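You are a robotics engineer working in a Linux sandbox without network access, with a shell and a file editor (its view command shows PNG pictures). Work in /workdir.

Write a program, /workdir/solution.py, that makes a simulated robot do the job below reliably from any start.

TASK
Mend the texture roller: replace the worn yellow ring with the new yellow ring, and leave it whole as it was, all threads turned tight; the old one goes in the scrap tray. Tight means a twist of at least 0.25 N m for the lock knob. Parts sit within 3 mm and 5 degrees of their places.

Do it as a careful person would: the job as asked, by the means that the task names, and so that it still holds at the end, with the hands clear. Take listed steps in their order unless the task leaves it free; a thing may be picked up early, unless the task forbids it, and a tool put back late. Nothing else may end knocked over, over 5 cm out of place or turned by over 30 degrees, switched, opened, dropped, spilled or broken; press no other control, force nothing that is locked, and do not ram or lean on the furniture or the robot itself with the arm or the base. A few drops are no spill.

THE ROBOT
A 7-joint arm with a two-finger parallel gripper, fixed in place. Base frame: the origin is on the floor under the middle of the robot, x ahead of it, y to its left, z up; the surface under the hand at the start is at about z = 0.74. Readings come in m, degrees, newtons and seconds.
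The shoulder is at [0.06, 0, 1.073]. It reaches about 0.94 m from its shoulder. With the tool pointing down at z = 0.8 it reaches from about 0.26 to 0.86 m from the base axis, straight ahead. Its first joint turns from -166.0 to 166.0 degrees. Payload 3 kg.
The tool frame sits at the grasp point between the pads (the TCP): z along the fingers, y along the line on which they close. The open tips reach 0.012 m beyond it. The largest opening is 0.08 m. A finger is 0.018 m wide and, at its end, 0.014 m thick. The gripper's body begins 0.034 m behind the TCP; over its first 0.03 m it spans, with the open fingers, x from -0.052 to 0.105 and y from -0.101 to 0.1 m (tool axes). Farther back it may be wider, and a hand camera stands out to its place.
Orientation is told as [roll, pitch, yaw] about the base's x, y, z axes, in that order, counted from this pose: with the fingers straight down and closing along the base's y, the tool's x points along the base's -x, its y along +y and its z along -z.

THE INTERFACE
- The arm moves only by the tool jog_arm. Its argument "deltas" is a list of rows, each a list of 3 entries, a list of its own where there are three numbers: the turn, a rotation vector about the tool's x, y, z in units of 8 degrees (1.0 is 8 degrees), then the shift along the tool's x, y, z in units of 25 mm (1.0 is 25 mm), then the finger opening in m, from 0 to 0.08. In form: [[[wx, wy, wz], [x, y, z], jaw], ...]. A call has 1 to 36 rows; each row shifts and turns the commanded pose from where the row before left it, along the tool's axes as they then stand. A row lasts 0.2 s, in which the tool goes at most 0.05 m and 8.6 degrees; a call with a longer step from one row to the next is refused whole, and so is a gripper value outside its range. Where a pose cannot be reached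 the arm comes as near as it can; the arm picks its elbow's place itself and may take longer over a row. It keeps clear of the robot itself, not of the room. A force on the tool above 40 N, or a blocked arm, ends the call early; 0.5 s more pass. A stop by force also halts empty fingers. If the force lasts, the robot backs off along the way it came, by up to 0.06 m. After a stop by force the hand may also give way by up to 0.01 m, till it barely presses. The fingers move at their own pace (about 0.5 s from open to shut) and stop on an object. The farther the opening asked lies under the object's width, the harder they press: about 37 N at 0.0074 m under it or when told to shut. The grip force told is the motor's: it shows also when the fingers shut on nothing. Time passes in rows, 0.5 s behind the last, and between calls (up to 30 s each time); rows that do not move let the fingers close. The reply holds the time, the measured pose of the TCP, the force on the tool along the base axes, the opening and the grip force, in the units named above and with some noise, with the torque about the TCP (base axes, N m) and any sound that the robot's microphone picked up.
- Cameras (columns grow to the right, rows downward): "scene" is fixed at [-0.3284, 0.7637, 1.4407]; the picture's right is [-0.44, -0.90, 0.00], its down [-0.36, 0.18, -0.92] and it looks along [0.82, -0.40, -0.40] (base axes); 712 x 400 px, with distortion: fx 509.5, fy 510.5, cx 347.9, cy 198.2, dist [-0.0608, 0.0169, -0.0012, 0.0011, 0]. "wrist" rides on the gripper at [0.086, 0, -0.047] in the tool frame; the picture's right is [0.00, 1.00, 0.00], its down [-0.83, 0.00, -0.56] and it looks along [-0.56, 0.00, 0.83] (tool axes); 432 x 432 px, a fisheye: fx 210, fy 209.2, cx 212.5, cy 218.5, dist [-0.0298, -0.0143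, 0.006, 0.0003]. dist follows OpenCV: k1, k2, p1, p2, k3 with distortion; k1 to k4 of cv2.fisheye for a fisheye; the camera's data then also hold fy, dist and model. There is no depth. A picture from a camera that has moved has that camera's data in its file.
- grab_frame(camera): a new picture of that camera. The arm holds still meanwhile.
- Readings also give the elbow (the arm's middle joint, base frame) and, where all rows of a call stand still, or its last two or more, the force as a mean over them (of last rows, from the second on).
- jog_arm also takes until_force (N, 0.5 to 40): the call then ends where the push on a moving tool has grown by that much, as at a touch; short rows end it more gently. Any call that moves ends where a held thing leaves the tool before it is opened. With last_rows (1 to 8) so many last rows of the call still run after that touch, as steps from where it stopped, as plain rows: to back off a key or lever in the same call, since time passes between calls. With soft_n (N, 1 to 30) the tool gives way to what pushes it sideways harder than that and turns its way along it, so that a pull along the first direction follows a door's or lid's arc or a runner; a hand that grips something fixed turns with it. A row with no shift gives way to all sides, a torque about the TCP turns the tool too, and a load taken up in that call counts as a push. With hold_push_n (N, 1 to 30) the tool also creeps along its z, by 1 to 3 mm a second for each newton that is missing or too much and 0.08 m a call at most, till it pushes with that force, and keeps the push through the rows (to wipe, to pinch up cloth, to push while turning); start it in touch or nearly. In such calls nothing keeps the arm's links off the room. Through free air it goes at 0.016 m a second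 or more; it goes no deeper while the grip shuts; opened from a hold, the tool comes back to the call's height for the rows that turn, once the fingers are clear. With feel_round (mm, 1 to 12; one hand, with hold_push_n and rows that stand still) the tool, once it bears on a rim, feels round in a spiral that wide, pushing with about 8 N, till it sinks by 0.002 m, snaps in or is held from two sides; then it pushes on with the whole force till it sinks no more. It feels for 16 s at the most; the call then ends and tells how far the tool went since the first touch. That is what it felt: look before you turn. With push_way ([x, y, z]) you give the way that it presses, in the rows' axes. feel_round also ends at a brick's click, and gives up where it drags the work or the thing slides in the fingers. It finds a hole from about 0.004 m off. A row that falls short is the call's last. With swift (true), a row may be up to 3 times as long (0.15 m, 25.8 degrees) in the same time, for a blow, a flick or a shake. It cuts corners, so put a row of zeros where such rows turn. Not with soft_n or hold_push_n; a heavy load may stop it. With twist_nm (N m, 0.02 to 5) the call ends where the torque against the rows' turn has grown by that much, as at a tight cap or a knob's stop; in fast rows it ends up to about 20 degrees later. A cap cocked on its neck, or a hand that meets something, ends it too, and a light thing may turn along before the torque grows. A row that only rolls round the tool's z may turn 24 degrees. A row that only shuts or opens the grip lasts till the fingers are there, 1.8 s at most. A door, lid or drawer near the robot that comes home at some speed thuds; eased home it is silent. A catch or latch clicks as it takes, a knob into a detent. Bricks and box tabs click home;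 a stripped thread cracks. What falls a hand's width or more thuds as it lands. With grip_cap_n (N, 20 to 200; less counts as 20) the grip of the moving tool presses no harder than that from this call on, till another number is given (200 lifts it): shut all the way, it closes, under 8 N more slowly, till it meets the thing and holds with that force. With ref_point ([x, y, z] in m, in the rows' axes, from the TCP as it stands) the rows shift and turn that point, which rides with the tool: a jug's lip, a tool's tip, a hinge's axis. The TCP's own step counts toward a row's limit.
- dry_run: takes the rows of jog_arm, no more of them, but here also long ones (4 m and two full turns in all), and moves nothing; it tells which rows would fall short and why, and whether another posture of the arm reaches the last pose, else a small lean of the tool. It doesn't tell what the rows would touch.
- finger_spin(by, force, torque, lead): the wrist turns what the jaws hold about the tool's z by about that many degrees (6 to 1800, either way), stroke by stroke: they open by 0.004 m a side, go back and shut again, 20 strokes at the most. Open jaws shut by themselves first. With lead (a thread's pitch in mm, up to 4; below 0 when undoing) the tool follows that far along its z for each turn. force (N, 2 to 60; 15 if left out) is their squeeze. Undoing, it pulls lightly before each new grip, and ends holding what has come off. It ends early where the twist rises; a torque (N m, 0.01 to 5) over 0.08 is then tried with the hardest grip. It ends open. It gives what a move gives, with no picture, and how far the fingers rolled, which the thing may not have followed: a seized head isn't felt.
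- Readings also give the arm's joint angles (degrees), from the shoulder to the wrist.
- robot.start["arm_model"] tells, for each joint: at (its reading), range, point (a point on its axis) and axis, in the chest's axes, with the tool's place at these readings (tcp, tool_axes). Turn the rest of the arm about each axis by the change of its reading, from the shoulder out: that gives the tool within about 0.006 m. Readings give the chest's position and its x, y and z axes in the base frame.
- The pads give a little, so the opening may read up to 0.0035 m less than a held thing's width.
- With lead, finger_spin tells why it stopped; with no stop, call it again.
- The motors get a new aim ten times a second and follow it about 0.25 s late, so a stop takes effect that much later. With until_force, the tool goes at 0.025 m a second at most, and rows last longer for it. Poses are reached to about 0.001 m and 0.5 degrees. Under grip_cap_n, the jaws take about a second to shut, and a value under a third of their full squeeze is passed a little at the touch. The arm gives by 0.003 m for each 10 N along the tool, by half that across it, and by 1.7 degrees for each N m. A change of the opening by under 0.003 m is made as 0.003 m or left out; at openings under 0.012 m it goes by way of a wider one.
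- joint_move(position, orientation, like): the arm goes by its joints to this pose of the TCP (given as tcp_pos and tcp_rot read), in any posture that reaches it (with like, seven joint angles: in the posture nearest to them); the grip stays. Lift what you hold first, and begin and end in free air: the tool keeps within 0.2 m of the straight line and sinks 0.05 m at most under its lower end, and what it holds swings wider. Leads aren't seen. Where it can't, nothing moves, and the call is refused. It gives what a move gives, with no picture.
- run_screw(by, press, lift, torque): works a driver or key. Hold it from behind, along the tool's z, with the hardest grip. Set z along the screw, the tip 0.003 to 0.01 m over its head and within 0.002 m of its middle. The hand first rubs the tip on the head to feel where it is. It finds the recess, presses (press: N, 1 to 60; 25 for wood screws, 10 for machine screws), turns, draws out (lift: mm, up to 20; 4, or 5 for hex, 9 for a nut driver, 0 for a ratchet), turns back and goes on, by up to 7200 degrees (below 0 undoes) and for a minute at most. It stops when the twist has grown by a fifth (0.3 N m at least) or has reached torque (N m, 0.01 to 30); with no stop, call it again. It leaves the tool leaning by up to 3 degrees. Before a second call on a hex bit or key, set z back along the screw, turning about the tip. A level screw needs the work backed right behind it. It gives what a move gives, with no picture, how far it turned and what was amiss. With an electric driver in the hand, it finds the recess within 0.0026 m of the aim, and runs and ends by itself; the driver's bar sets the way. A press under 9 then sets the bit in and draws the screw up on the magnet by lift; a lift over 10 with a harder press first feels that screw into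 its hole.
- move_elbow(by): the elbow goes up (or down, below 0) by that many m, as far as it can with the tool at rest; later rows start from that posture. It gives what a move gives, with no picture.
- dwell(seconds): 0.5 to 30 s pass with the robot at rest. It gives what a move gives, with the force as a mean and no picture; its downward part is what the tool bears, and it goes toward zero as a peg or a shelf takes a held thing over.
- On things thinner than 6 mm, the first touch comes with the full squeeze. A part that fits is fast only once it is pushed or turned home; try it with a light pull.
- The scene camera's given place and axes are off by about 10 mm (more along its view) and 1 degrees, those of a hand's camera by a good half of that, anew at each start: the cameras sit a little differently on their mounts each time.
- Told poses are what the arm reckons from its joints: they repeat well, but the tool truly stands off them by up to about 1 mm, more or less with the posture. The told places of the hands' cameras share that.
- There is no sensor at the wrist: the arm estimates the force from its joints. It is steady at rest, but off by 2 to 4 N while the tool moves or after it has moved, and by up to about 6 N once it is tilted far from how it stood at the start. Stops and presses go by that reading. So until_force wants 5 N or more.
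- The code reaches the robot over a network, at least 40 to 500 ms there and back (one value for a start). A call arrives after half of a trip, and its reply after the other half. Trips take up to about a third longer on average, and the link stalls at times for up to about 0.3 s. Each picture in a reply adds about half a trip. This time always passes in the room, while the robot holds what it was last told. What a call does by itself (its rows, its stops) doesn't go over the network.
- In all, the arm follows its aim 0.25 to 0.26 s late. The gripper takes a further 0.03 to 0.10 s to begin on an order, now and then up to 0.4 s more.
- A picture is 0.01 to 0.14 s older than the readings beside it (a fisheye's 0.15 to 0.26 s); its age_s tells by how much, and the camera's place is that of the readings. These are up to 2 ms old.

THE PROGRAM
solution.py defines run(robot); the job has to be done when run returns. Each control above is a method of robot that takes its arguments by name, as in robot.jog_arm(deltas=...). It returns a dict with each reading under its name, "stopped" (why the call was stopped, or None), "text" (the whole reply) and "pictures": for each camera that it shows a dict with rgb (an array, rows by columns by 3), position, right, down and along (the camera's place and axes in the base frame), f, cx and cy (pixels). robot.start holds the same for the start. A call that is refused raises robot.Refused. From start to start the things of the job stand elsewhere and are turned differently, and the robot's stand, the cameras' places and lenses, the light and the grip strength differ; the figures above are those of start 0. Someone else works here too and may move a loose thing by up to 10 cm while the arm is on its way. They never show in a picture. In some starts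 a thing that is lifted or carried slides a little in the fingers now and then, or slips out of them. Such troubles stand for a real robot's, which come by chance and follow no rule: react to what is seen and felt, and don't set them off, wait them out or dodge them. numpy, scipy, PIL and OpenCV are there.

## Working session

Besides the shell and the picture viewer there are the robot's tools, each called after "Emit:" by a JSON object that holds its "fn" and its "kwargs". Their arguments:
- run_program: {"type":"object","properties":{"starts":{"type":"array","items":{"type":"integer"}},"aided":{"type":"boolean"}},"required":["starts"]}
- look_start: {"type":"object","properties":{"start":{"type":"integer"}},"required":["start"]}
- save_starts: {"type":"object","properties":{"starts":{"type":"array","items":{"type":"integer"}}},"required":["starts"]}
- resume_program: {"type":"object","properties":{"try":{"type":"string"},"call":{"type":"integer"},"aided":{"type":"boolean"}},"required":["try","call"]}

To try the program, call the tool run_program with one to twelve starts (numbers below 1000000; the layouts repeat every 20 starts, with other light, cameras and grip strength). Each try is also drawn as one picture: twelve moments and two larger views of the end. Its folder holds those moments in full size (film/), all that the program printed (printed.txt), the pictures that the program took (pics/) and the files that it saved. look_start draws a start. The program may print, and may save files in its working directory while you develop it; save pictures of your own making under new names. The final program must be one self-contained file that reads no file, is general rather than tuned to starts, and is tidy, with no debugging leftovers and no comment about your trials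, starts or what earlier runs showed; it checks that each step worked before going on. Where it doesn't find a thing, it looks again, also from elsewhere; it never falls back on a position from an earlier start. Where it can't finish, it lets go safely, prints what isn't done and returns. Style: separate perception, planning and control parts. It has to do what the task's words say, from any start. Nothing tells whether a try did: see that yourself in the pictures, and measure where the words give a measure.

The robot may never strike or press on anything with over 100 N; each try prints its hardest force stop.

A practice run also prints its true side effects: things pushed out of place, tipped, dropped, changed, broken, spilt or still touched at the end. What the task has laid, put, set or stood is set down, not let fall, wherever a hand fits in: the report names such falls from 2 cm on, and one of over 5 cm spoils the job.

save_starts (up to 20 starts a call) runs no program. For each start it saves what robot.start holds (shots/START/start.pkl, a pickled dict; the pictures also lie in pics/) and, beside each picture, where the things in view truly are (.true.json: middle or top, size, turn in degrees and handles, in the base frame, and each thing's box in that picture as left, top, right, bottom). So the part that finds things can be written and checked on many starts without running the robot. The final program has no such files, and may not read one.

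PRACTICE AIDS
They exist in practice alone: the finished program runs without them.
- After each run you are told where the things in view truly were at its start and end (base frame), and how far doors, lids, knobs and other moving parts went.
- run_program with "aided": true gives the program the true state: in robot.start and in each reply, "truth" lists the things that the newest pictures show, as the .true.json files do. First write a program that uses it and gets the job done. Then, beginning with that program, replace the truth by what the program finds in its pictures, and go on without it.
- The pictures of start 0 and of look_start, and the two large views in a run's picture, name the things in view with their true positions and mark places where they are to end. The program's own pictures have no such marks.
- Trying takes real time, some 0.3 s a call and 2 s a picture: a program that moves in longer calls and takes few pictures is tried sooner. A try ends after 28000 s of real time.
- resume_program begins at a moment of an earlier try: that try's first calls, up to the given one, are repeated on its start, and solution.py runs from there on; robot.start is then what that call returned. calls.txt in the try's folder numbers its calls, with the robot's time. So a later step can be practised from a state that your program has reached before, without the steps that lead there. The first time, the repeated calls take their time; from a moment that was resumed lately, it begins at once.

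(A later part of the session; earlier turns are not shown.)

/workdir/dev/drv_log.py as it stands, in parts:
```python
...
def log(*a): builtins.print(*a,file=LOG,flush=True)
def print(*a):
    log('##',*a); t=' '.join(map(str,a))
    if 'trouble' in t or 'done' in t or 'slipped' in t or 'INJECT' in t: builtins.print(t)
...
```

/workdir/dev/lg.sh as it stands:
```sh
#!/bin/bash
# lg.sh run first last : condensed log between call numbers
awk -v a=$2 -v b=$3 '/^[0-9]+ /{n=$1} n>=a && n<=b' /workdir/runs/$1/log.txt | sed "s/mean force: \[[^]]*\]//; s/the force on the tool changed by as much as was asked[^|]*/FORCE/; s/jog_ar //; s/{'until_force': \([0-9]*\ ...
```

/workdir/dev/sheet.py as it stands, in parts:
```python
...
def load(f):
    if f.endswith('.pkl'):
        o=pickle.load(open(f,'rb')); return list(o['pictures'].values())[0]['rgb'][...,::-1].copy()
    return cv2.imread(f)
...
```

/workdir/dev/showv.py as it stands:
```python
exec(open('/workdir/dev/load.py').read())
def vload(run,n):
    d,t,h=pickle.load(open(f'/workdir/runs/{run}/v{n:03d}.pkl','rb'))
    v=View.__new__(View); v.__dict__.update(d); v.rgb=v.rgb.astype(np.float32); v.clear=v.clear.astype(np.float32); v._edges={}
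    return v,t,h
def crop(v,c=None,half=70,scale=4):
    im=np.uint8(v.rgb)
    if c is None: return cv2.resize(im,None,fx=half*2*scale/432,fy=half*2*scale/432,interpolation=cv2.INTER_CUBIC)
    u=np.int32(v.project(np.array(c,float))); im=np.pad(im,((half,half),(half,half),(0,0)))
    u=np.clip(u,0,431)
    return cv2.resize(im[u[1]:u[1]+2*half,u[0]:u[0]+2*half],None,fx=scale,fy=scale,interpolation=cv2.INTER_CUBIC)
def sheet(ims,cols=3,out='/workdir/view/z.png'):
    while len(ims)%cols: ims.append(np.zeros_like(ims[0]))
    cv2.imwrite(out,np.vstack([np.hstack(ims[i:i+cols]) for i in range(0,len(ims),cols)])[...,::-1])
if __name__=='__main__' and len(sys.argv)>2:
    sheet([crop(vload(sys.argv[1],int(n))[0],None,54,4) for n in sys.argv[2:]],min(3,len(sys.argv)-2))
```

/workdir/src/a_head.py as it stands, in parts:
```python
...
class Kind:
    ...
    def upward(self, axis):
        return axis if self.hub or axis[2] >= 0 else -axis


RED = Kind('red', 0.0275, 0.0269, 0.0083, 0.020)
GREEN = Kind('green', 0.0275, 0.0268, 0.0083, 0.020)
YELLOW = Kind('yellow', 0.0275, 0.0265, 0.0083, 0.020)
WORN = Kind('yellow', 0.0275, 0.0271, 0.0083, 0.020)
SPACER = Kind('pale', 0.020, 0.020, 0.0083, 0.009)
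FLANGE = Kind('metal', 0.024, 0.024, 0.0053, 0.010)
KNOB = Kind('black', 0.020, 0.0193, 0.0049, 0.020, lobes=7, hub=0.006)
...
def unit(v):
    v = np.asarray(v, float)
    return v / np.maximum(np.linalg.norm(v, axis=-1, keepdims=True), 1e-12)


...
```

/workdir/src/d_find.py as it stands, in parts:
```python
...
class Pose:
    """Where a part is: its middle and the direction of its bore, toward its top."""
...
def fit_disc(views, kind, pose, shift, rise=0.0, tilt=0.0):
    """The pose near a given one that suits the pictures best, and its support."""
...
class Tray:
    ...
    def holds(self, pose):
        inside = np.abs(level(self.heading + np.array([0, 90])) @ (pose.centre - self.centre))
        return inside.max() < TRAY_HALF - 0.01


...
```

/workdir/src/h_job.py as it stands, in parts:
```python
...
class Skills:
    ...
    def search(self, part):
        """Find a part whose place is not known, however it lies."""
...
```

```bash
cd /workdir; dev/lg.sh 014_start119 38 120 200
```

```text
38 1  t260 [0.5523,0.2251,0.7549] [0.0,0.2,-135.4] F [0.4,0.1,-1.2] w 0.0534   
## take off the end flange
     reach grip [-30.  46.] cost 1.61 [0.708 0.288 0.889] [ 31.  36.  -2. 101. -70.  40. -65.] 
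39 7  t262 [0.5521,0.2241,0.9396] [0.0,0.3,-135.4] F [1.4,0.1,-1.7] w 0.0534   
40 13  t265 [0.709,0.2878,0.9397] [-0.2,46.0,149.6] F [0.8,-2.1,-1.1] w 0.0715   
42 PICTURE [ 14.  32.  18. 102. -75.  49. -68.]
     reach spot [-29.975  46.      0.478] cost 0.79 [0.476 0.296 0.756] [ 44.  33.   0. 129. -87.  44. -26.] (2s)
     find_stud [ 1.93 -0.95  0.  ] 
43 2  t270 [0.71,0.2865,0.8998] [-0.1,46.1,149.9] F [1.8,-1.2,-0.6] w 0.0715   
44 3 uf6 t271 [0.7107,0.2866,0.8889] [-0.1,46.1,149.9] F [1.0,-0.5,-2.0] w 0.0715   
45 1  t272 [0.71,0.2868,0.8886] [-0.1,46.1,149.9] F [1.6,-0.2,-2.2] w 0.0715   
46 1  t273 [0.709,0.2875,0.8899] [-0.1,46.1,150.0] F [0.9,-0.7,-2.9] w 0.0715   
47 1  t274 [0.7098,0.2876,0.889] [-0.1,46.0,150.0] F [0.7,-1.5,-2.2] w 0.0715   
48 1 {'grip_cap_n': 40} t275 [0.7099,0.2876,0.8894] [0.1,45.7,150.1] F [1.0,-0.9,1.4] w 0.0461   
49 6 uf15 t277 [0.7103,0.2874,0.9158] [0.3,45.7,150.3] F [1.1,-1.7,-1.8] w 0.0461   
50 1  t278 [0.7096,0.2883,0.9389] [0.3,45.7,150.3] F [2.5,-0.5,-1.4] w 0.0466   
     reach carry [-29.95  45.7 ] cost 0.27 [0.476 0.297 0.756] [ 44.  33.   0. 129. -87.  44. -27.] 
51 8  t279 [0.7022,0.2881,0.9393] [0.2,45.8,150.2] F [0.6,-1.1,-0.8] w 0.0 stopped in row 1: the held thing left the tool; the commanded pose is now the measured one heard: thud 
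##   the end flange has slipped out of the fingers
## get the hand clear
52 1  t280 [0.7025,0.2878,0.9389] [0.3,45.7,150.2] F [0.3,-0.3,-0.9] w 0.0701   
## look for the end flange
     reach looks_down [-30.015  35.   ] cost 0.19 [0.666 0.31  1.022] [ 16.  20.  19. 105. -51.  51. -85.] 
53 4  t282 [0.6651,0.3092,1.0215] [0.1,35.1,150.3] F [2.1,-0.5,-1.1] w 0.08  heard: thud,thud,thud 
55 PICTURE [ 10.  21.  25. 105. -54.  52. -84.]
     spot_part end flange: ['[0.6097 0.4613 0.7632] tilt 61 scrap tray err [ 68.7 -36.7   6.2] tilt 0','[0.4811 0.4381 0.7613] tilt 89 scrap tray err [-59.9 -59.9   4.3] tilt 0','[0.4811 0.4381 0.7613
     reach looks_down [-14.7  35. ] cost 0.20 [0.643 0.5   0.942] [ 39.  41.   8.  84. -50.  48. -89.] 
56 7  t298 [0.6433,0.4996,0.9425] [0.0,34.9,165.0] F [1.6,-0.8,0.2] w 0.08   
58 PICTURE [ 26.  43.  25.  83. -62.  54. -84.]
     reach looks_down [-14.943  35.   ] cost 0.15 [0.528 0.542 0.942] [ 46.  34.  11.  94. -53.  52. -77.] 
59 5  t302 [0.5287,0.5419,0.9416] [-0.1,35.1,165.0] F [1.1,-1.2,-1.1] w 0.08   
61 PICTURE [ 33.  36.  28.  94. -62.  57. -74.]
     reach looks_down [-29.843  35.   ] cost 0.17 [0.511 0.432 0.942] [ 34.  22.  19. 112. -54.  55. -64.] 
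62 4  t305 [0.5117,0.4312,0.9425] [-0.1,34.9,149.9] F [0.7,-1.0,-1.2] w 0.08   
64 PICTURE [ 25.  24.  28. 112. -58.  58. -62.]
     pin_down end flange False None (7s)
     reach looks_down [-15.  35.] cost 0.14 [0.495 0.508 0.942] [ 43.  27.  14. 106. -55.  50. -72.] 
65 3  t314 [0.4944,0.5079,0.9416] [0.0,34.9,164.8] F [1.5,-0.4,-0.7] w 0.08   
67 PICTURE [ 29.  29.  30. 105. -62.  55. -69.]
     reach looks_down [-15.186  35.   ] cost 0.19 [0.373 0.494 0.942] [ 44.  17.  22. 121. -55.  52. -62.] 
68 5  t317 [0.3725,0.4934,0.9423] [-0.3,34.9,164.7] F [1.7,-0.9,-0.8] w 0.08   
70 PICTURE [ 32.  18.  34. 120. -59.  55. -60.]
     reach looks_down [-30.186  35.   ] cost 0.19 [0.412 0.387 0.942] [ 28.   9.  29. 131. -53.  53. -56.] 
71 4  t320 [0.4117,0.3862,0.9427] [-0.3,34.9,150.0] F [0.0,-0.6,-0.5] w 0.08   
73 PICTURE [ 26.   9.  31. 131. -53.  53. -56.]
     pin_down end flange False None (6s)
     reach looks_down [ 0.157 35.   ] cost 0.38 [0.625 0.571 0.942] [  44.   45.    7.   78.  -47.   42. -101.] 
74 10  t331 [0.6242,0.571,0.9417] [0.4,34.6,-179.9] F [0.9,1.8,-1.7] w 0.08   
76 PICTURE [ 30.  48.  27.  76. -64.  50. -96.]
     reach looks_down [-0.014 35.   ] cost 0.16 [0.514 0.624 0.942] [ 52.  41.   8.  84. -50.  47. -90.] 
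77 5  t334 [0.5139,0.6233,0.9423] [0.1,35.1,180.0] F [0.8,0.0,-0.6] w 0.08   
79 PICTURE [ 37.  45.  30.  82. -66.  55. -85.]
     reach looks_down [-14.957  35.   ] cost 0.20 [0.483 0.517 0.942] [ 44.  27.  14. 106. -55.  51. -72.] 
80 4  t337 [0.4821,0.5162,0.9422] [0.1,35.0,165.4] F [1.1,-1.2,-1.8] w 0.08   
82 PICTURE [ 31.  29.  29. 105. -62.  55. -69.]
     pin_down end flange True [0.5636 0.5674 0.7644] tilt 83 scrap tray err [22.6 69.4  7.4] tilt 0 (5s)
## lay the end flange straight
     reach <genexpr> [-125.336  -10.387    0.   ] cost 10.44 [0.563 0.567 0.768] [45. 57.  4. 80. -4. 33. -5.] 
83 17  t348 [0.5623,0.5664,0.9402] [0.3,-10.1,54.6] F [-0.7,0.4,-0.3] w 0.072   
84 4  t350 [0.5629,0.5669,0.829] [0.2,-10.2,54.8] F [0.2,0.1,0.8] w 0.072   
86 PICTURE [ 30.  53.  23.  81. -26.  40.   6.]
     fit_disc confirm metal 0.24 moved [-3.2  4.6  0. ] tilt 83.3 scrap tray err [19.4 73.9  7.4] tilt 0 
87 16 uf6 t355 [0.5623,0.5664,0.7682] [0.2,-10.1,54.8] F [0.0,0.8,0.6] w 0.072   
88 1  t356 [0.5637,0.5667,0.7683] [-0.2,-10.7,54.9] F [-0.4,0.3,-0.9] w 0.072   
89 1 {'grip_cap_n': 40} t357 [0.5636,0.5669,0.7684] [-0.3,-10.7,54.4] F [1.7,0.3,-1.0] w 0.0   
90 1  t359 [0.5636,0.5669,0.7684] [-0.3,-10.7,54.4] F [1.7,0.3,-1.0] w 0.0722   
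91 1  t359 [0.5623,0.5669,0.7703] [0.2,-10.1,54.9] F [0.1,-0.1,-1.2] w 0.0722   
92 1  t360 [0.5634,0.5667,0.7705] [0.2,-10.1,54.8] F [1.7,0.2,0.1] w 0.0722   
93 1 {'grip_cap_n': 40} t362 [0.5633,0.5667,0.7706] [0.2,-10.2,54.8] F [1.1,1.1,-0.6] w 0.0   
94 1  t363 [0.5633,0.5667,0.7706] [0.2,-10.2,54.8] F [1.1,1.2,-0.7] w 0.072   
##   trouble: the fingers did not close on the end flange
## get the hand clear
95 6  t364 [0.5632,0.5674,0.9396] [0.2,-10.4,54.8] F [0.0,0.4,-1.2] w 0.072   
## look for the end flange
     reach looks_down [324.836  35.   ] cost 0.44 [0.528 0.593 1.022] [ 51.  46.  15.  62. -46.  82. -72.] 
96 15  t368 [0.5274,0.5926,1.0223] [0.4,35.2,145.4] F [-0.3,-1.6,-2.5] w 0.08   
98 PICTURE [ 47.  47.  23.  62. -51.  85. -71.]
     spot_part end flange: ['[0.5126 0.5528 0.762 ] tilt 89 scrap tray err [-27.4  78.8   5. ] tilt 0','[0.5134 0.5533 0.7617] tilt 89 scrap tray err [-26.6  79.3   4.7] tilt 0','[0.7982 0.7844 0.7659
     reach looks_down [-35.073  35.   ] cost 0.11 [0.549 0.614 0.942] [ 54.  58.  11.  51. -45.  79. -73.] 
99 3  t384 [0.5485,0.614,0.9428] [0.3,35.2,145.1] F [-0.3,-0.1,0.4] w 0.08   
101 PICTURE [ 50.  59.  20.  50. -53.  82. -71.]
     reach looks_down [-35.073  35.   ] cost 0.13 [0.43  0.642 0.942] [ 60.  50.  14.  65. -45.  81. -62.] 
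102 5  t387 [0.4294,0.6417,0.9424] [0.2,35.2,145.1] F [0.5,-0.2,-0.4] w 0.08   
104 PICTURE [ 53.  52.  25.  64. -53.  85. -60.]
     reach looks_down [-65.073  35.   ] cost 0.20 [0.44  0.534 0.942] [ 48.  42.  20.  78. -39.  89. -38.] 
105 5  t390 [0.4391,0.5337,0.943] [0.1,35.1,115.1] F [1.3,0.4,1.0] w 0.08   
107 PICTURE [ 46.  42.  24.  78. -41.  90. -38.]
     pin_down end flange False None (7s)
     reach looks_down [-19.858  35.   ] cost 0.32 [0.642 0.594 0.942] [ 48.  61.   9.  49. -45.  66. -91.] 
108 8  t400 [0.6401,0.5943,0.9428] [0.3,34.9,160.4] F [-0.2,-1.4,-0.4] w 0.08   
110 PICTURE [ 42.  62.  21.  48. -56.  69. -89.]
     reach looks_down [-4.857 35.   ] cost 0.14 [0.575 0.645 0.942] [ 52.  54.   8.  62. -46.  55. -96.] 
111 3  t403 [0.5739,0.6445,0.943] [0.2,35.0,175.4] F [2.6,-0.5,0.0] w 0.08   
113 PICTURE [ 42.  56.  26.  61. -61.  61. -92.]
     reach looks_down [-4.757 35.   ] cost 0.10 [0.563 0.655 0.942] [ 43.  57.  26.  60. -62.  62. -91.] 
114 1  t405 [0.563,0.6549,0.9423] [0.1,34.9,175.2] F [1.7,-1.3,-1.6] w 0.08   
116 PICTURE [ 43.  57.  26.  60. -61.  62. -91.]
     pin_down end flange True [0.8085 0.797  0.7645] tilt 75 leaflet err [-144.5  212.  -108.5] tilt 0 (5s)
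## lay the end flange straight
     reach <genexpr> None 
     reach <genexpr> None 
##   trouble: the end flange is out of reach
## get the hand clear
## lay the end flange straight
     reach <genexpr> None 
     reach <genexpr> None 
##   trouble: the end flange is out of reach
## get the hand clear
## lay the end flange straight
     reach <genexpr> None 
     reach <genexpr> None 
##   trouble: the end flange is out of reach
## get the hand clear
## lay the end flange straight
     reach <genexpr> None 
     reach <genexpr> None 
##   trouble: the end flange is out of reach
## get the hand clear
117 2  t420 [0.5623,0.6551,0.9896] [0.2,34.8,175.3] F [2.0,1.4,-0.9] w 0.08   
## not done: lay the end flange straight
```

View /workdir/runs/014_start119/film.png

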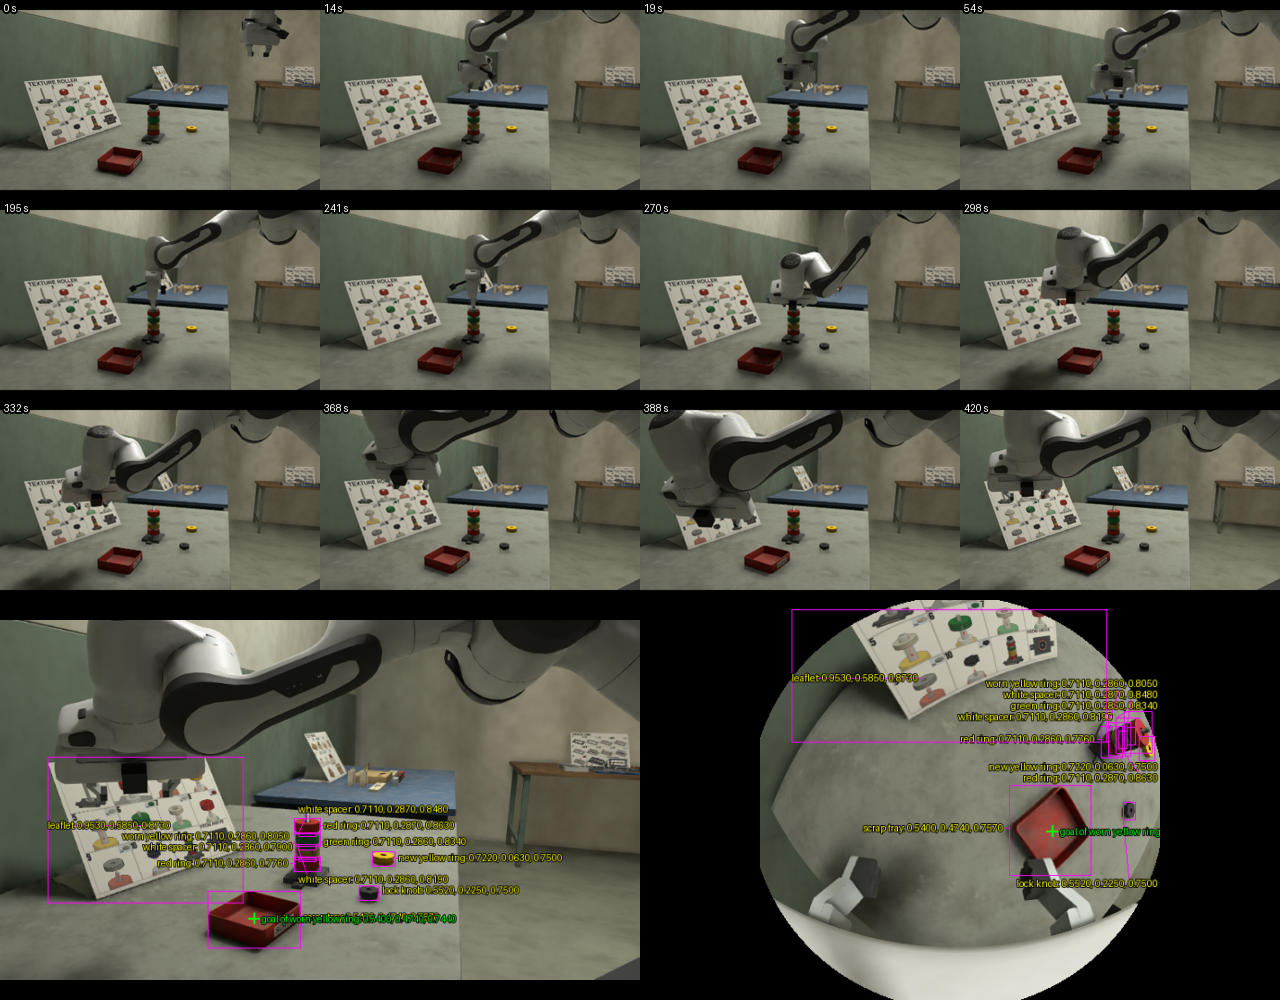

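```bash
cd /workdir && cat > dev/slips.py <<'EOF'
import glob,re,sys
for f in sorted(glob.glob('/workdir/runs/0*/log.txt')):
    if int(f.split('/')[3][:3])<int(sys.argv[1]): continue
    L=open(f).read().split('\n'); step=''
    for i,l in enumerate(L):
        if l.startswith('## ') and not l.startswith('##  '): step=l[3:]
        if 'slipped out' in l or 'has left the fingers' in l:
            j=max(k for k in range(i) if re.match(r'\d+ (jog|joint|finger)',L[k]))
            m=re.search(r' t(\d+) (\[.*?\])',L[j])
            out=''
            for k in range(i,min(i+90,len(L))):
                if 'pin_down' in L[k] and 'True' in L[k] or 'find_lying' in L[k] and 'array' in L[k]: out=L[k].strip()[:150]; break
            print(f.split('/')[3],'|',step,'| call',L[j].split()[0],m.group(2),'|',out)
EOF
python3 dev/slips.py 10; grep -c "'until_force': 15" runs/014*/log.txt | head -3; grep "'until_force': 15" runs/01[34]*/log.txt | grep -c "stopped in"
```

```text
010_start10 | put on the end flange | call 315 [0.4048, 0.6164, 0.8385] | find_lying metal [(array([0.4025, 0.6166, 0.745 ]), 0.72)]
010_start13 | take off the upper red ring | call 71 [0.2994, 0.6453, 0.9418] | 
010_start4 | take off the end flange | call 53 [0.2954, -0.4274, 0.9401] | find_lying metal [(array([ 0.3046, -0.4595,  0.745 ]), 0.74), (array([ 0.4803, -0.5747,  0.745 ]), 0.33)]
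010_start4 | take off the worn yellow ring | call 133 [0.3241, -0.5312, 0.8657] | 
010_start4 | put on the lock knob | call 322 [0.4748, -0.5742, 0.939] | find_lying black [(array([ 0.4812, -0.4386,  0.75  ]), 0.45)]
013_start4 | put the worn yellow ring in the scrap tray | call 153 [0.2091, -0.6929, 0.9084] | pin_down worn yellow ring True [ 0.1983 -0.6955  0.75  ] tilt 0 worn yellow ring err [0.3 0.5 0. ] tilt 0 (7s)
014_start101 | put on the middle spacer | call 211 [0.4013, 0.6688, 0.9392] | pin_down middle spacer True [0.4309 0.6481 0.7445] tilt 0 white spacer err [0.9 1.1 0.5] tilt 0 (7s)
014_start101 | put on the end flange | call 302 [0.1909, 0.6162, 0.9088] | pin_down end flange True [0.1882 0.6167 0.745 ] tilt 0 end flange err [1.2 0.7 0. ] tilt 0 (5s)
014_start106 | take off the end flange | call 50 [0.4195, -0.0687, 0.8506] | pin_down end flange True [ 0.4196 -0.0694  0.745 ] tilt 0 end flange err [-1.4 -0.4  0. ] tilt 0 (7s)
014_start112 | take off the lock knob | call 34 [0.2512, -0.6046, 0.9463] | pin_down lock knob True [ 0.2508 -0.6047  0.9028] tilt 0 lock knob err [-0.2 -0.7  0.8] tilt 0 (28s)
014_start112 | lay the lock knob straight | call 85 [0.1004, -0.6887, 0.9789] | pin_down lock knob True [-0.0189 -0.8968  0.75  ] tilt 0 lock knob err [-2.9  1.2  0. ] tilt 180 (30s)
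014_start112 | take off the worn yellow ring | call 193 [0.2476, -0.6052, 0.9401] | pin_down worn yellow ring True [ 0.2491 -0.604   0.8057] tilt 0 worn yellow ring err [-1.9  0.   0.7] tilt 0 (7s)
014_start112 | put on the new yellow ring | call 250 [0.2046, -0.5228, 0.8979] | pin_down new yellow ring True [ 0.2055 -0.5297  0.75  ] tilt 0 new yellow ring err [-2.5  0.3  0. ] tilt 0 (5s)
014_start119 | take off the end flange | call 51 [0.7022, 0.2881, 0.9393] | pin_down end flange True [0.5636 0.5674 0.7644] tilt 83 scrap tray err [22.6 69.4  7.4] tilt 0 (5s)
runs/014_start100/log.txt:7
runs/014_start101/log.txt:7
runs/014_start103/log.txt:7
0
```

```bash
cd /workdir && grep -n "##" runs/014_start112/log.txt | head -24 | cut -c1-80; dev/lg.sh 014_start112 26 82 190 | grep -v "reach looks_down\|PICTURE"
```

```text
2:## look at the bench
33:## take off the lock knob
50:##   the lock knob has slipped out of the fingers
52:## get the hand clear
55:## look for the lock knob
101:## lay the lock knob straight
115:##   the lock knob has slipped out of the fingers
117:## get the hand clear
120:## look for the lock knob
136:## take off the end flange
160:## take off the upper red ring
184:## take off the top spacer
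207:## take off the green ring
230:## take off the middle spacer
254:## take off the worn yellow ring
269:##   the worn yellow ring has slipped out of the fingers
271:## get the hand clear
274:## look for the worn yellow ring
290:## lay the worn yellow ring straight
315:## put the worn yellow ring in the scrap tray
336:## put on the new yellow ring
348:##   the new yellow ring has slipped out of the fingers
350:## get the hand clear
354:## look for the new yellow ring
26 1  t122 [0.25,-0.604,0.9004] [0.2,-0.2,145.0] F [0.6,-1.0,-1.4] w 0.0608   
27 1  t123 [0.2499,-0.6041,0.9006] [0.2,-0.1,144.9] F [0.9,-1.2,-1.3] w 0.0608   
28 finger 0 {'by': -900.0,'lead': -1.5,'force': 25,'torque': 1.0} t185 [0.2503,-0.6047,0.9042] [0.2,0.4,144.7] F [0.9,-1.0,0.1] w 0.0608  |fingers rolled: -720.0|strokes: 5 [ -92.   28.   21
29 1 uf8 t186 [0.2503,-0.6047,0.9041] [-0.1,-0.1,144.7] F [0.8,-0.9,-0.2] w 0.0608   
30 finger 0 {'by': -900.0,'lead': -1.5,'force': 25,'torque': 1.0} t248 [0.251,-0.6048,0.9116] [0.7,0.0,144.6] F [0.5,0.7,-1.3] w 0.04 it has come off its thread and is still held fingers rol
31 1 {'grip_cap_n': 40} t249 [0.251,-0.6048,0.9115] [0.7,0.0,144.6] F [0.6,0.4,-1.0] w 0.0396   
32 1 uf15 t250 [0.2511,-0.6047,0.9158] [0.7,0.0,144.6] F [0.9,0.2,-1.6] w 0.0396   
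33 1  t250 [0.2511,-0.6044,0.9403] [0.7,0.0,144.6] F [0.1,-1.1,-0.2] w 0.0403   
     reach spot [-80.438   0.      0.066] cost 0.55 [ 0.066 -0.621  0.756] [ -89.   41.    0.  109.   -0.   30. -189.] (4s)
     reach carry [-80.438   0.   ] cost 0.19 [ 0.066 -0.621  0.755] [ -89.   41.    0.  109.   -0.   30. -189.] 
34 2  t255 [0.2512,-0.6046,0.9463] [0.8,0.1,144.6] F [0.0,0.1,0.0] w 0.0 stopped in row 1: the held thing left the tool; the commanded pose is now the measured one  
##   the lock knob has slipped out of the fingers
## get the hand clear
35 1  t256 [0.2511,-0.6045,0.9463] [0.7,0.0,144.6] F [0.1,-0.2,0.2] w 0.0698   
## look for the lock knob
36 10  t259 [0.2553,-0.5614,1.0217] [-0.1,35.1,84.7] F [1.4,0.5,-0.7] w 0.0799   
     spot_part lock knob: ['[ 0.1156 -0.2716  0.7605] tilt 132 new yellow ring err [-95.4 252.4  10.5] tilt 0','[ 0.07   -0.2781  0.7569] tilt 89 new yellow ring err [-141.   245.9    6.9] t
39 8  t288 [0.3023,-0.3708,0.9423] [-0.5,34.9,39.5] F [-1.2,-0.9,-1.2] w 0.0799   
42 6  t291 [0.1602,-0.4399,0.942] [0.3,34.7,10.1] F [0.0,-0.5,-1.3] w 0.0799   
45 3  t293 [0.0854,-0.454,0.9419] [0.0,35.1,-5.1] F [0.0,0.7,-0.4] w 0.0799   
     pin_down lock knob False None (35s)
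48 6  t326 [0.247,-0.4189,0.9422] [-0.1,35.0,10.2] F [0.5,-0.3,-1.5] w 0.0799   
51 8  t330 [0.0386,-0.4608,0.942] [0.1,34.8,-19.8] F [-0.2,-1.0,-1.5] w 0.0799   
54 1  t332 [0.0294,-0.4594,0.9419] [0.0,34.9,-19.7] F [0.0,-0.1,-0.2] w 0.0799   
     pin_down lock knob False None (32s)
57 18  t367 [0.4817,-0.7053,0.9423] [0.3,35.0,70.5] F [0.6,-0.5,0.9] w 0.0799   
60 4  t370 [0.5671,-0.6405,0.9413] [-0.2,35.1,85.5] F [0.5,-0.8,0.3] w 0.0799   
63 3  t372 [0.5456,-0.5799,0.9413] [-0.1,34.8,70.7] F [-0.1,-1.7,-0.6] w 0.0799   
     pin_down lock knob False None (32s)
66 7  t406 [0.3477,-0.6219,0.9416] [0.0,34.9,41.2] F [0.1,-0.7,-1.1] w 0.0799   
69 4  t408 [0.3238,-0.5132,0.9418] [0.1,35.1,26.4] F [-0.2,-0.5,-0.4] w 0.0799   
72 5  t411 [0.2152,-0.5738,0.9417] [-0.1,34.9,11.5] F [0.7,0.2,-0.5] w 0.0799   
     pin_down lock knob True [ 0.2508 -0.6047  0.9028] tilt 0 lock knob err [-0.2 -0.7  0.8] tilt 0 (28s)
## lay the lock knob straight
     reach <genexpr> [-161.163   38.725    0.   ] cost 0.70 [ 0.253 -0.604  0.912] [-65.  30.   2. 103. -46.  63. -55.] 
75 2  t443 [0.2531,-0.6045,0.9405] [0.0,38.9,19.1] F [0.4,-0.2,-1.0] w 0.0641   
76 2  t444 [0.2532,-0.6038,0.972] [-0.1,38.9,19.1] F [-0.2,-0.4,-2.0] w 0.0641   
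79 16 uf6 t450 [0.2529,-0.604,0.9126] [-0.1,38.9,19.1] F [0.1,0.1,-1.1] w 0.0641   
80 1  t450 [0.2525,-0.6042,0.9117] [0.0,38.4,18.6] F [-0.2,-0.4,-0.9] w 0.0641   
81 1 {'grip_cap_n': 40} t452 [0.2526,-0.6042,0.9118] [0.0,38.4,18.6] F [-0.3,-0.4,-0.9] w 0.0392   
82 2 uf15 t453 [0.2527,-0.6041,0.9191] [0.0,38.4,18.6] F [0.0,-0.7,-1.7] w 0.0392   
```

```bash
cd /workdir && dev/lg.sh 014_start112 82 100 190 | grep -v "reach looks_down"; echo; dev/lg.sh 014_start107 268 312 210 | grep -v "reach \|PICTURE"; grep -n -B12 "did not come to rest" runs/014_start101/log.txt | cut -c1-220
```

```text
82 2 uf15 t453 [0.2527,-0.6041,0.9191] [0.0,38.4,18.6] F [0.0,-0.7,-1.7] w 0.0392   
83 1  t454 [0.2529,-0.6035,0.9404] [0.2,38.5,18.8] F [-0.9,-0.8,-1.6] w 0.0392   
     reach spot [153.697   0.      0.09 ] cost 0.64 [ 0.09  -0.693  0.756] [-93.  51.   7.  89.  -8.  40. -57.] (2s)
     reach carry [33.697 38.4  ] cost 0.62 [ 0.088 -0.694  0.759] [-95.  70.  -1.  53.  30.  85.  40.] 
84 6  t458 [0.2534,-0.6033,0.981] [0.0,0.0,18.8] F [1.5,-0.5,-0.5] w 0.0389   
85 joint_ 0  t462 [0.1004,-0.6887,0.9789] [0.0,0.3,-133.2] F [1.7,0.8,-0.6] w 0.0 the held thing left the tool; the commanded pose is now the measured one heard: thud [-77.  30. -12.  90.   
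##   the lock knob has slipped out of the fingers
## get the hand clear
86 1  t463 [0.1009,-0.6886,0.9787] [0.1,0.3,-133.2] F [1.6,0.3,-0.3] w 0.0702   
## look for the lock knob
87 9  t466 [0.0589,-0.6898,1.0217] [0.0,35.0,-178.5] F [2.3,-1.3,0.8] w 0.0799   
89 PICTURE [-91.  32. -10.  83.  41.  78.  65.]
     spot_part lock knob: ['[-0.0194 -0.899   0.7494] tilt 177 lock knob err [-3.4 -1.  -0.6] tilt 180','[-0.0164 -0.8933  0.7544] tilt 15 lock knob err [-0.4  4.7  4.4] tilt 180','[-0.0169 
90 8  t491 [-0.0989,-0.8053,0.9414] [-0.1,35.0,136.7] F [1.2,0.5,0.9] w 0.0799   
92 PICTURE [-97.  54. -16.  63.  53.  58.  92.]
93 1  t494 [-0.0882,-0.8114,0.9412] [0.1,35.0,136.9] F [1.5,-0.9,1.0] w 0.0799   
95 PICTURE [-96.  54. -16.  61.  53.  58.  93.]
96 4  t496 [0.0184,-0.8192,0.9416] [0.1,35.0,136.9] F [1.9,-0.3,-0.4] w 0.0799   
98 PICTURE [-87.  51. -15.  68.  53.  50.  97.]
     pin_down lock knob True [-0.0189 -0.8968  0.75  ] tilt 0 lock knob err [-2.9  1.2  0. ] tilt 180 (30s)
## take off the end flange
     reach grip [15. 46.] cost 1.35 [ 0.247 -0.605  0.889] [-84.  34.   0. 102.  52.  65.  50.] 
99 11  t530 [0.2483,-0.6052,0.9392] [0.0,46.0,-165.3] F [1.1,-1.3,0.4] w 0.072   

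268 20 uf6 t748 [0.7531,-0.2046,0.9095] [0.1,45.8,-134.8] F [0.7,0.2,-2.2] w 0.046 stopped in row 6: FORCE
269 4 {'feel_round': 4,'hold_push_n': 8} t755 [0.7512,-0.2042,0.8885] [0.5,46.2,-134.4] F [1.2,0.6,0.9] w 0.046 stopped in row 4: it sank and bears again,or is held from two sides; the commanded pose is now the
270 1  t756 [0.7512,-0.2041,0.8885] [0.5,46.2,-134.4] F [0.2,0.9,0.7] w 0.062   
## put on the lock knob
271 2  t757 [0.7508,-0.2048,0.9396] [0.4,46.1,-134.5] F [-0.4,0.9,0.3] w 0.062   
272 8  t760 [0.6694,-0.3636,0.9402] [-0.1,0.2,-105.0] F [0.7,2.1,0.2] w 0.065   
273 5  t761 [0.6696,-0.3634,0.8161] [0.0,0.2,-105.2] F [-0.1,-1.8,-0.6] w 0.065   
276 16 uf6 t767 [0.6693,-0.3622,0.7556] [0.0,0.2,-105.2] F [0.6,-0.2,-0.5] w 0.065   
277 1  t768 [0.6701,-0.3616,0.7559] [-0.3,-0.2,-104.7] F [0.0,-0.2,-1.0] w 0.065   
278 1 {'grip_cap_n': 40} t770 [0.6706,-0.3617,0.7558] [-0.3,-0.2,-104.7] F [0.2,-0.2,-1.2] w 0.0389   
279 7  t772 [0.6705,-0.3615,0.9392] [-0.1,-0.3,-104.6] F [1.0,-0.2,-0.5] w 0.0389   
280 7  t774 [0.7546,-0.2019,0.9394] [0.2,0.0,-89.6] F [-0.6,-2.0,-0.9] w 0.0389   
     fit_disc look_at_hold black 0.64 moved [ 0.2 -3.4 -2.2] tilt 0.7 lock knob err [ 0.6 -4.7 -2.9] tilt 1 
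     fit_disc look_at_hold black 0.63 moved [ 0.1 -0.4 -0.3] tilt 1.3 lock knob err [ 0.6 -5.2 -3.1] tilt 1 
283 1  t778 [0.7552,-0.1982,0.9179] [0.3,0.0,-89.6] F [-0.4,0.5,0.7] w 0.0389   
284 15 uf6 t781 [0.7552,-0.1983,0.9108] [0.2,0.0,-89.6] F [0.1,0.1,1.0] w 0.0389 stopped in row 13: FORCE
285 finger 0 {'by': 540.0,'lead': 1.5,'force': 25,'torque': 0.5} t822 [0.7551,-0.2012,0.9102] [-0.2,-0.1,-90.2] F [-2.2,-1.1,-1.5] w 0.0592  |fingers rolled: 540.0|strokes: 4 [ -4.  42. -16.  82.  13.  58.  67.
## turn the lock knob tight
286 3 uf8 t823 [0.7547,-0.2017,0.9014] [-0.2,-0.1,-90.2] F [-1.5,-0.6,-0.2] w 0.0592   
287 1  t824 [0.7548,-0.2014,0.9029] [0.5,-0.1,-90.2] F [-1.0,-0.7,0.5] w 0.0592   
288 1  t825 [0.7553,-0.2025,0.9013] [0.1,0.3,-90.2] F [0.0,-0.5,-0.1] w 0.0592   
289 1  t826 [0.7552,-0.2012,0.9015] [-0.2,-0.1,-90.1] F [-0.4,-1.5,0.5] w 0.0592   
290 finger 0 {'by': 900.0,'lead': 1.5,'force': 25,'torque': 0.5} t890 [0.7545,-0.2007,0.8999] [0.0,0.3,-89.9] F [2.0,0.5,0.9] w 0.0602  |fingers rolled: 900.0|strokes: 6 [ -4.  43. -17.  82.  14.  57.  66.]
291 1 uf8 t891 [0.7554,-0.2015,0.9018] [-0.4,-0.1,-90.4] F [1.1,1.1,1.7] w 0.0602   
292 1  t892 [0.7553,-0.2012,0.9016] [0.0,0.3,-89.8] F [0.0,1.4,1.4] w 0.0602   
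293 finger 0 {'by': 900.0,'lead': 1.5,'force': 25,'torque': 0.5} t956 [0.7547,-0.2017,0.8994] [0.2,-0.2,-89.8] F [0.0,-1.0,-1.6] w 0.06  |fingers rolled: 900.0|strokes: 6 [ -3.  43. -17.  83.  14.  56.  66.]
294 1 uf8 t957 [0.7547,-0.2015,0.9013] [-0.2,0.2,-89.7] F [0.4,0.0,-1.1] w 0.06   
295 1  t958 [0.7557,-0.2018,0.9024] [0.1,-0.2,-89.8] F [0.5,0.3,-0.2] w 0.06   
296 finger 0 {'by': 900.0,'lead': 1.5,'force': 25,'torque': 0.5} t1022 [0.7548,-0.2006,0.9014] [-0.1,-0.6,-89.6] F [1.1,-0.1,0.0] w 0.06  |fingers rolled: 900.0|strokes: 6 [ -3.  43. -17.  83.  13.  56.  67.]
297 1 uf8 t1022 [0.7557,-0.2011,0.9011] [0.0,0.1,-89.5] F [1.3,0.1,0.0] w 0.06   
298 1  t1023 [0.7548,-0.2023,0.9024] [0.0,0.1,-89.6] F [2.3,-0.3,-0.4] w 0.06   
299 1  t1024 [0.7548,-0.2022,0.9021] [0.0,0.1,-89.6] F [2.4,-0.2,-0.3] w 0.06   
300 1  t1025 [0.7555,-0.2013,0.9024] [0.0,0.1,-89.6] F [1.8,-0.1,0.0] w 0.06   
301 finger 0 {'by': 900.0,'lead': 1.5,'force': 25,'torque': 0.5} t1089 [0.7547,-0.2022,0.9015] [-0.5,-0.5,-89.9] F [1.4,0.0,-0.8] w 0.0598  |fingers rolled: 900.0|strokes: 6 [ -3.  43. -17.  82.  13.  57.  67.]
302 1 uf8 t1090 [0.7545,-0.2012,0.8995] [-0.1,-0.1,-89.9] F [2.0,0.0,-0.2] w 0.0598   
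303 1  t1091 [0.7557,-0.2012,0.9002] [0.2,0.2,-89.9] F [0.6,0.2,-0.2] w 0.0598   
304 finger 0 {'by': 90.0,'lead': 1.5,'force': 25,'torque': 0.5} t1106 [0.7474,-0.1989,0.9021] [-0.1,0.0,-120.3] F [1.4,0.4,0.2] w 0.0588  |fingers rolled: 90.0|strokes: 2 [  1.  42. -22.  85.  18.  57.  95.]
305 2  t1107 [0.7476,-0.1986,0.9403] [-0.1,0.0,-120.3] F [0.9,-0.9,-1.4] w 0.0638   
306 1  t1108 [0.7549,-0.2016,0.9403] [-0.2,0.0,-119.8] F [2.2,-0.2,-1.3] w 0.0638   
307 11 uf8 t1111 [0.7554,-0.201,0.9007] [-0.1,0.0,-119.8] F [-0.7,1.1,-0.5] w 0.0638   
308 1  t1112 [0.7554,-0.2011,0.8996] [-0.1,0.0,-119.8] F [-0.8,1.3,-0.3] w 0.0638   
309 finger 0 {'by': 90.0,'lead': 1.5,'force': 25,'torque': 0.4} t1136 [0.7484,-0.1983,0.9038] [-0.4,0.1,-89.6] F [2.4,-0.5,-0.8] w 0.061  |fingers rolled: 90.0|strokes: 2 [ -3.  42. -17.  84.  13.  57.  66.]
310 2  t1137 [0.7485,-0.1985,0.9405] [-0.3,0.1,-89.6] F [0.8,-0.6,-1.0] w 0.064   
311 1  t1138 [0.7554,-0.2019,0.9399] [0.0,-0.3,-90.1] F [0.1,-0.6,0.5] w 0.064   
312 11 uf8 t1141 [0.7555,-0.2012,0.8983] [0.0,-0.3,-90.1] F [0.8,-2.0,1.4] w 0.064   
103-75 jog_ar 8 {'until_force': 6} t352 [0.2981, 0.7549, 0.8725] [-0.3, 46.1, 179.5] F [1.6, 1.1, -0.9] w 0.0793   
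104-76 jog_ar 1  t353 [0.2971, 0.7545, 0.8712] [0.0, 45.6, -179.8] F [0.3, 0.6, -1.5] w 0.0793   
105-77 jog_ar 1 {'grip_cap_n': 40} t355 [0.2972, 0.7547, 0.8713] [0.0, 45.6, -179.8] F [0.6, 0.9, -1.5] w 0.0545  mean force: [0.38, 0.76, -1.36] 
106-78 jog_ar 10 {'until_force': 15} t357 [0.2973, 0.7547, 0.9188] [0.0, 45.6, -179.8] F [0.7, 1.2, -1.7] w 0.0545   
107-79 jog_ar 1  t358 [0.2977, 0.7546, 0.9407] [0.2, 45.7, -179.7] F [0.0, 2.2, -3.1] w 0.0545   
108-     reach carry [-44.788  45.6  ] cost 0.16 [0.451 0.549 0.758] [ 63.  59.   2.  77. -47.  71. -44.] 
109-80 jog_ar 9  t361 [0.4509, 0.5495, 0.9399] [-0.1, 45.4, 135.3] F [0.8, 2.1, -0.9] w 0.0545   
110-81 jog_ar 5  t363 [0.4509, 0.5495, 0.819] [-0.1, 45.6, 135.3] F [3.1, -0.5, -1.8] w 0.0545   
111-83 PICTURE [ 63.  52.   2.  81. -46.  74. -46.]
112-     fit_disc look_at_hold red 0.61 moved [-0.3  0.3  1.8] tilt 0.1 red ring err [ 0.7 -0.5  3. ] tilt 0 
113-     fit_disc look_at_hold red 0.60 moved [-0.2  0.2 -0.6] tilt 2.0 red ring err [ 0.4 -0.3  2.3] tilt 0 
114-84 jog_ar 12 {'until_force': 6} t368 [0.4512, 0.5496, 0.7692] [0.1, 45.6, 135.3] F [-1.3, -0.3, 0.9] w 0.0522 stopped in row 12: the force on the tool changed by as much as was asked; the commanded pose now lies on t
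115:##   trouble: the upper red ring did not come to rest at the expected height
```

```bash
cd /workdir && for f in runs/01[34]*/log.txt; do echo -n "$(basename $(dirname $f)) swings empty/held: "; grep " joint_ " $f | awk '{for(i=1;i<=NF;i++) if($i=="w") w=$(i+1); if (w<0.057) h++; else e++} END {print e+0, h+0}'; done; grep -h "feel_round" runs/01[34]*/log.txt | sed 's/.*stopped in row [0-9]*: //' | cut -c1-60 | sort | uniq -c; grep -h "feel_round" runs/014_start107/log.txt | head -2 | cut -c100-600
cat > dev/t14.py <<'EOF'
__name__='x'
exec(open('/workdir/dev/showv.py').read())
import re
KN={'lock knob':KNOB,'end flange':FLANGE,'upper red ring':RED,'top spacer':SPACER,'green ring':GREEN,'middle spacer':SPACER,'worn yellow ring':WORN,'new yellow ring':YELLOW}
R=[]
for f in sorted(glob.glob('/workdir/runs/01[34]*/v*.pkl')):
    run,n=f.split('/')[3],int(f[-7:-4]); v,t,h=vload(run,n)
    if not h or not t: continue
    kind=KN[h[0]]; p,A=v.tool; c=p+A@h[1]
    T=min([x for x in t if 'centre' in x],key=lambda x:np.linalg.norm(np.array(x['centre'])-c)); tc=np.array(T['centre'])
    if np.linalg.norm(tc-c)>0.02: continue
    pose,s=fit_disc([v],kind,Pose(c,kind.upward(A@h[2])),0.002,0.003)
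    R.append(dict(run=run,n=n,name=h[0],c=c,true=tc,fit=pose.centre,s=s,A=A,o=v.origin,tilt=T.get('tilt')))
pickle.dump(R,open('/workdir/dev/holds.pkl','wb')); print(len(R))
EOF
time python3 dev/t14.py
```

```text
013_start18 swings empty/held: 1 2
013_start2 swings empty/held: 0 0
013_start4 swings empty/held: 1 1
013_start5 swings empty/held: 5 0
014_start100 swings empty/held: 2 1
014_start101 swings empty/held: 5 1
014_start103 swings empty/held: 0 1
014_start106 swings empty/held: 0 0
014_start107 swings empty/held: 0 1
014_start108 swings empty/held: 1 1
014_start111 swings empty/held: 2 0
014_start112 swings empty/held: 1 2
014_start114 swings empty/held: 0 0
014_start116 swings empty/held: 1 0
014_start117 swings empty/held: 1 0
014_start119 swings empty/held: 0 0
      1 309 jog_ar 4 {'feel_round': 4, 'hold_push_n': 8} t813 [0.318
     47 it sank and bears again, or is held from two sides; the comm
 F [0.8, 0.5, 1.2] w 0.0532 stopped in row 4: it sank and bears again, or is held from two sides; the commanded pose is now the measured one mean force: [-3.19, 1.2, 3.88]|the tool went since the first touch: [-0.0007, 0.0004, -0.0001] 
] F [-0.7, 0.9, 1.9] w 0.0378 stopped in row 4: it sank and bears again, or is held from two sides; the commanded pose is now the measured one mean force: [-2.1, -0.67, 4.33]|the tool went since the first touch: [-0.0001, -0.0003, 0.0001] 
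229
real	1m2.585s
user	0m57.633s
sys	0m4.716s
```

```bash
cd /workdir && grep -h "^309 jog.*feel_round" runs/01[34]*/log.txt | cut -c1-500; cat > dev/t15.py <<'EOF'
exec(open('/workdir/dev/load.py').read())
R=pickle.load(open('/workdir/dev/holds.pkl','rb'))
for nm in sorted({r['name'] for r in R}):
    S=[r for r in R if r['name']==nm]
    e0=np.array([(r['c']-r['true'])@r['A'] for r in S])*1e3
    e1=np.array([(r['fit']-r['true'])@r['A'] for r in S])*1e3
    ray=np.array([unit(r['true']-r['o'])@r['A'] for r in S])
    al=(e1*ray).sum(1); pe=np.cross(ray,[0,1,0]); pe=(e1*pe).sum(1)
    print('%-18s n%d prior mean %s sd %s | fit along %.1f±%.1f max %.1f perp %.1f±%.1f y %.1f±%.1f  ray %s s %.2f'%(nm,len(S),e0.mean(0).round(1),e0.std(0).round(1),al.mean(),al.std(),abs(al).max(),pe.mean(),pe.std(),e1[:,1].mean(),e1[:,1].std(),ray.mean(0).round(2),np.min([r['s'] for r in S])))
for r in R:
    e=(r['c']-r['true'])*1e3; f=(r['fit']-r['true'])*1e3
    if np.linalg.norm(e)>3.2 or np.linalg.norm(f)>3.8: print(r['run'],r['n'],r['name'],'slide(tool)',(-e@r['A']).round(1),'base z %.1f'%-e[2],'fit err',(f@r['A']).round(1),'tilt',r['tilt'],'%.2f'%r['s'])
EOF
python3 dev/t15.py
```

```text
309 jog_ar 4 {'feel_round': 4, 'hold_push_n': 8} t813 [0.3188, -0.5344, 0.8886] [0.5, 46.4, -179.5] F [4.0, -2.7, 3.7] w 0.0474  mean force: [3.55, -1.46, 3.73]|the tool went since the first touch: [0.0001, -0.0014, -0.0001] 
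309 jog_ar 4 {'feel_round': 4, 'hold_push_n': 8} t831 [0.3489, 0.6553, 0.9075] [0.2, -0.1, 135.3] F [0.1, -1.0, 1.8] w 0.0388 stopped in row 4: it sank and bears again, or is held from two sides; the commanded pose is now the measured one mean force: [0.41, -0.41, 8.47]|the tool went since the first touch: [-0.0012, 0.0008, -0.0029] 
end flange         n29 prior mean [ 0.6 -0.3  0.4] sd [1.3 0.9 1.2] | fit along -0.6±0.6 max 1.9 perp 0.2±0.9 y -0.2±0.7  ray [-0.84  0.01  0.53] s 0.49
green ring         n30 prior mean [ 0.5 -0.1  0.3] sd [1.1 0.9 0.9] | fit along -1.7±1.3 max 3.5 perp -0.3±0.9 y -0.1±0.8  ray [-0.85  0.01  0.53] s 0.48
lock knob          n31 prior mean [ 0.  -0.   0.1] sd [1.5 1.  1.5] | fit along 2.4±2.0 max 11.7 perp 0.4±1.1 y 0.1±1.0  ray [-0.84  0.01  0.54] s 0.18
middle spacer      n30 prior mean [ 0.1 -0.1  0. ] sd [1.1 0.9 1.1] | fit along -0.6±0.7 max 2.6 perp 0.3±1.0 y -0.1±0.9  ray [-0.84  0.01  0.54] s 0.45
new yellow ring    n18 prior mean [ 0.1  0.2 -0.1] sd [1.1 1.1 1. ] | fit along -0.3±0.8 max 1.9 perp 0.4±0.7 y 0.0±0.9  ray [-0.84  0.    0.54] s 0.46
top spacer         n30 prior mean [ 0.2 -0.   0. ] sd [1.2 0.8 0.9] | fit along -0.8±0.6 max 1.9 perp 0.3±0.8 y -0.1±0.8  ray [-0.84  0.01  0.54] s 0.37
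upper red ring     n31 prior mean [ 0.6  0.  -0.3] sd [1.4 1.  2.7] | fit along -2.0±0.9 max 3.4 perp 0.1±0.9 y 0.1±0.8  ray [-0.84  0.    0.54] s 0.44
worn yellow ring   n30 prior mean [ 0.2 -0.1 -0.1] sd [0.7 0.8 0.7] | fit along -0.2±0.8 max 2.2 perp 0.3±0.6 y -0.2±0.7  ray [-0.84  0.01  0.54] s 0.49
013_start4 322 lock knob slide(tool) [ 0.2  0.5 -0.2] base z 0.2 fit err [-3.7 -0.7  1.4] tilt 0 0.64
014_start100 284 end flange slide(tool) [-2.3  1.8 -1.5] base z -0.6 fit err [ 1.7 -1.   0.2] tilt 0 0.66
014_start101 89 upper red ring slide(tool) [-4.9  0.  14.3] base z -13.5 fit err [ 2.5 -0.  -1. ] tilt 0 0.64
014_start107 37 lock knob slide(tool) [ 0.1 -2.   3.1] base z -3.1 fit err [-2.5  2.1  1.1] tilt 1 0.63
014_start107 54 end flange slide(tool) [-3.4 -0.9 -3.7] base z 0.0 fit err [0.4 0.8 1.9] tilt 0 0.63
014_start107 73 upper red ring slide(tool) [-2.4 -2.5 -3. ] base z 0.3 fit err [1.8 2.4 2.1] tilt 0 0.66
014_start107 176 new yellow ring slide(tool) [ 1.  -3.4  1. ] base z -0.0 fit err [-1.3  2.9 -0.9] tilt 0 0.65
014_start107 282 lock knob slide(tool) [ 1.3 -0.3 -0.6] base z 0.6 fit err [-4.7  0.5  2.9] tilt 1 0.64
014_start107 320 lock knob slide(tool) [ 5.5 -2.2 -5.4] base z 5.3 fit err [-7.4  2.1 10.2] tilt 34 0.18
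014_start111 53 end flange slide(tool) [-3.2  0.  -2.7] base z -0.4 fit err [1.3 0.3 0.4] tilt 0 0.65
014_start112 180 middle spacer slide(tool) [2.4 0.1 2.4] base z 0.1 fit err [-1.8 -0.4 -2.4] tilt 0 0.59
014_start112 291 middle spacer slide(tool) [2.6 1.4 2.1] base z 0.4 fit err [-1.  -1.6 -1.8] tilt 0 0.45
014_start112 364 end flange slide(tool) [2.6 1.2 2.1] base z 0.4 fit err [-1.5 -1.  -1.8] tilt 0 0.53
014_start114 37 lock knob slide(tool) [0.1 0.3 3.6] base z -3.6 fit err [-1.8 -0.4 -0.4] tilt 0 0.59
```

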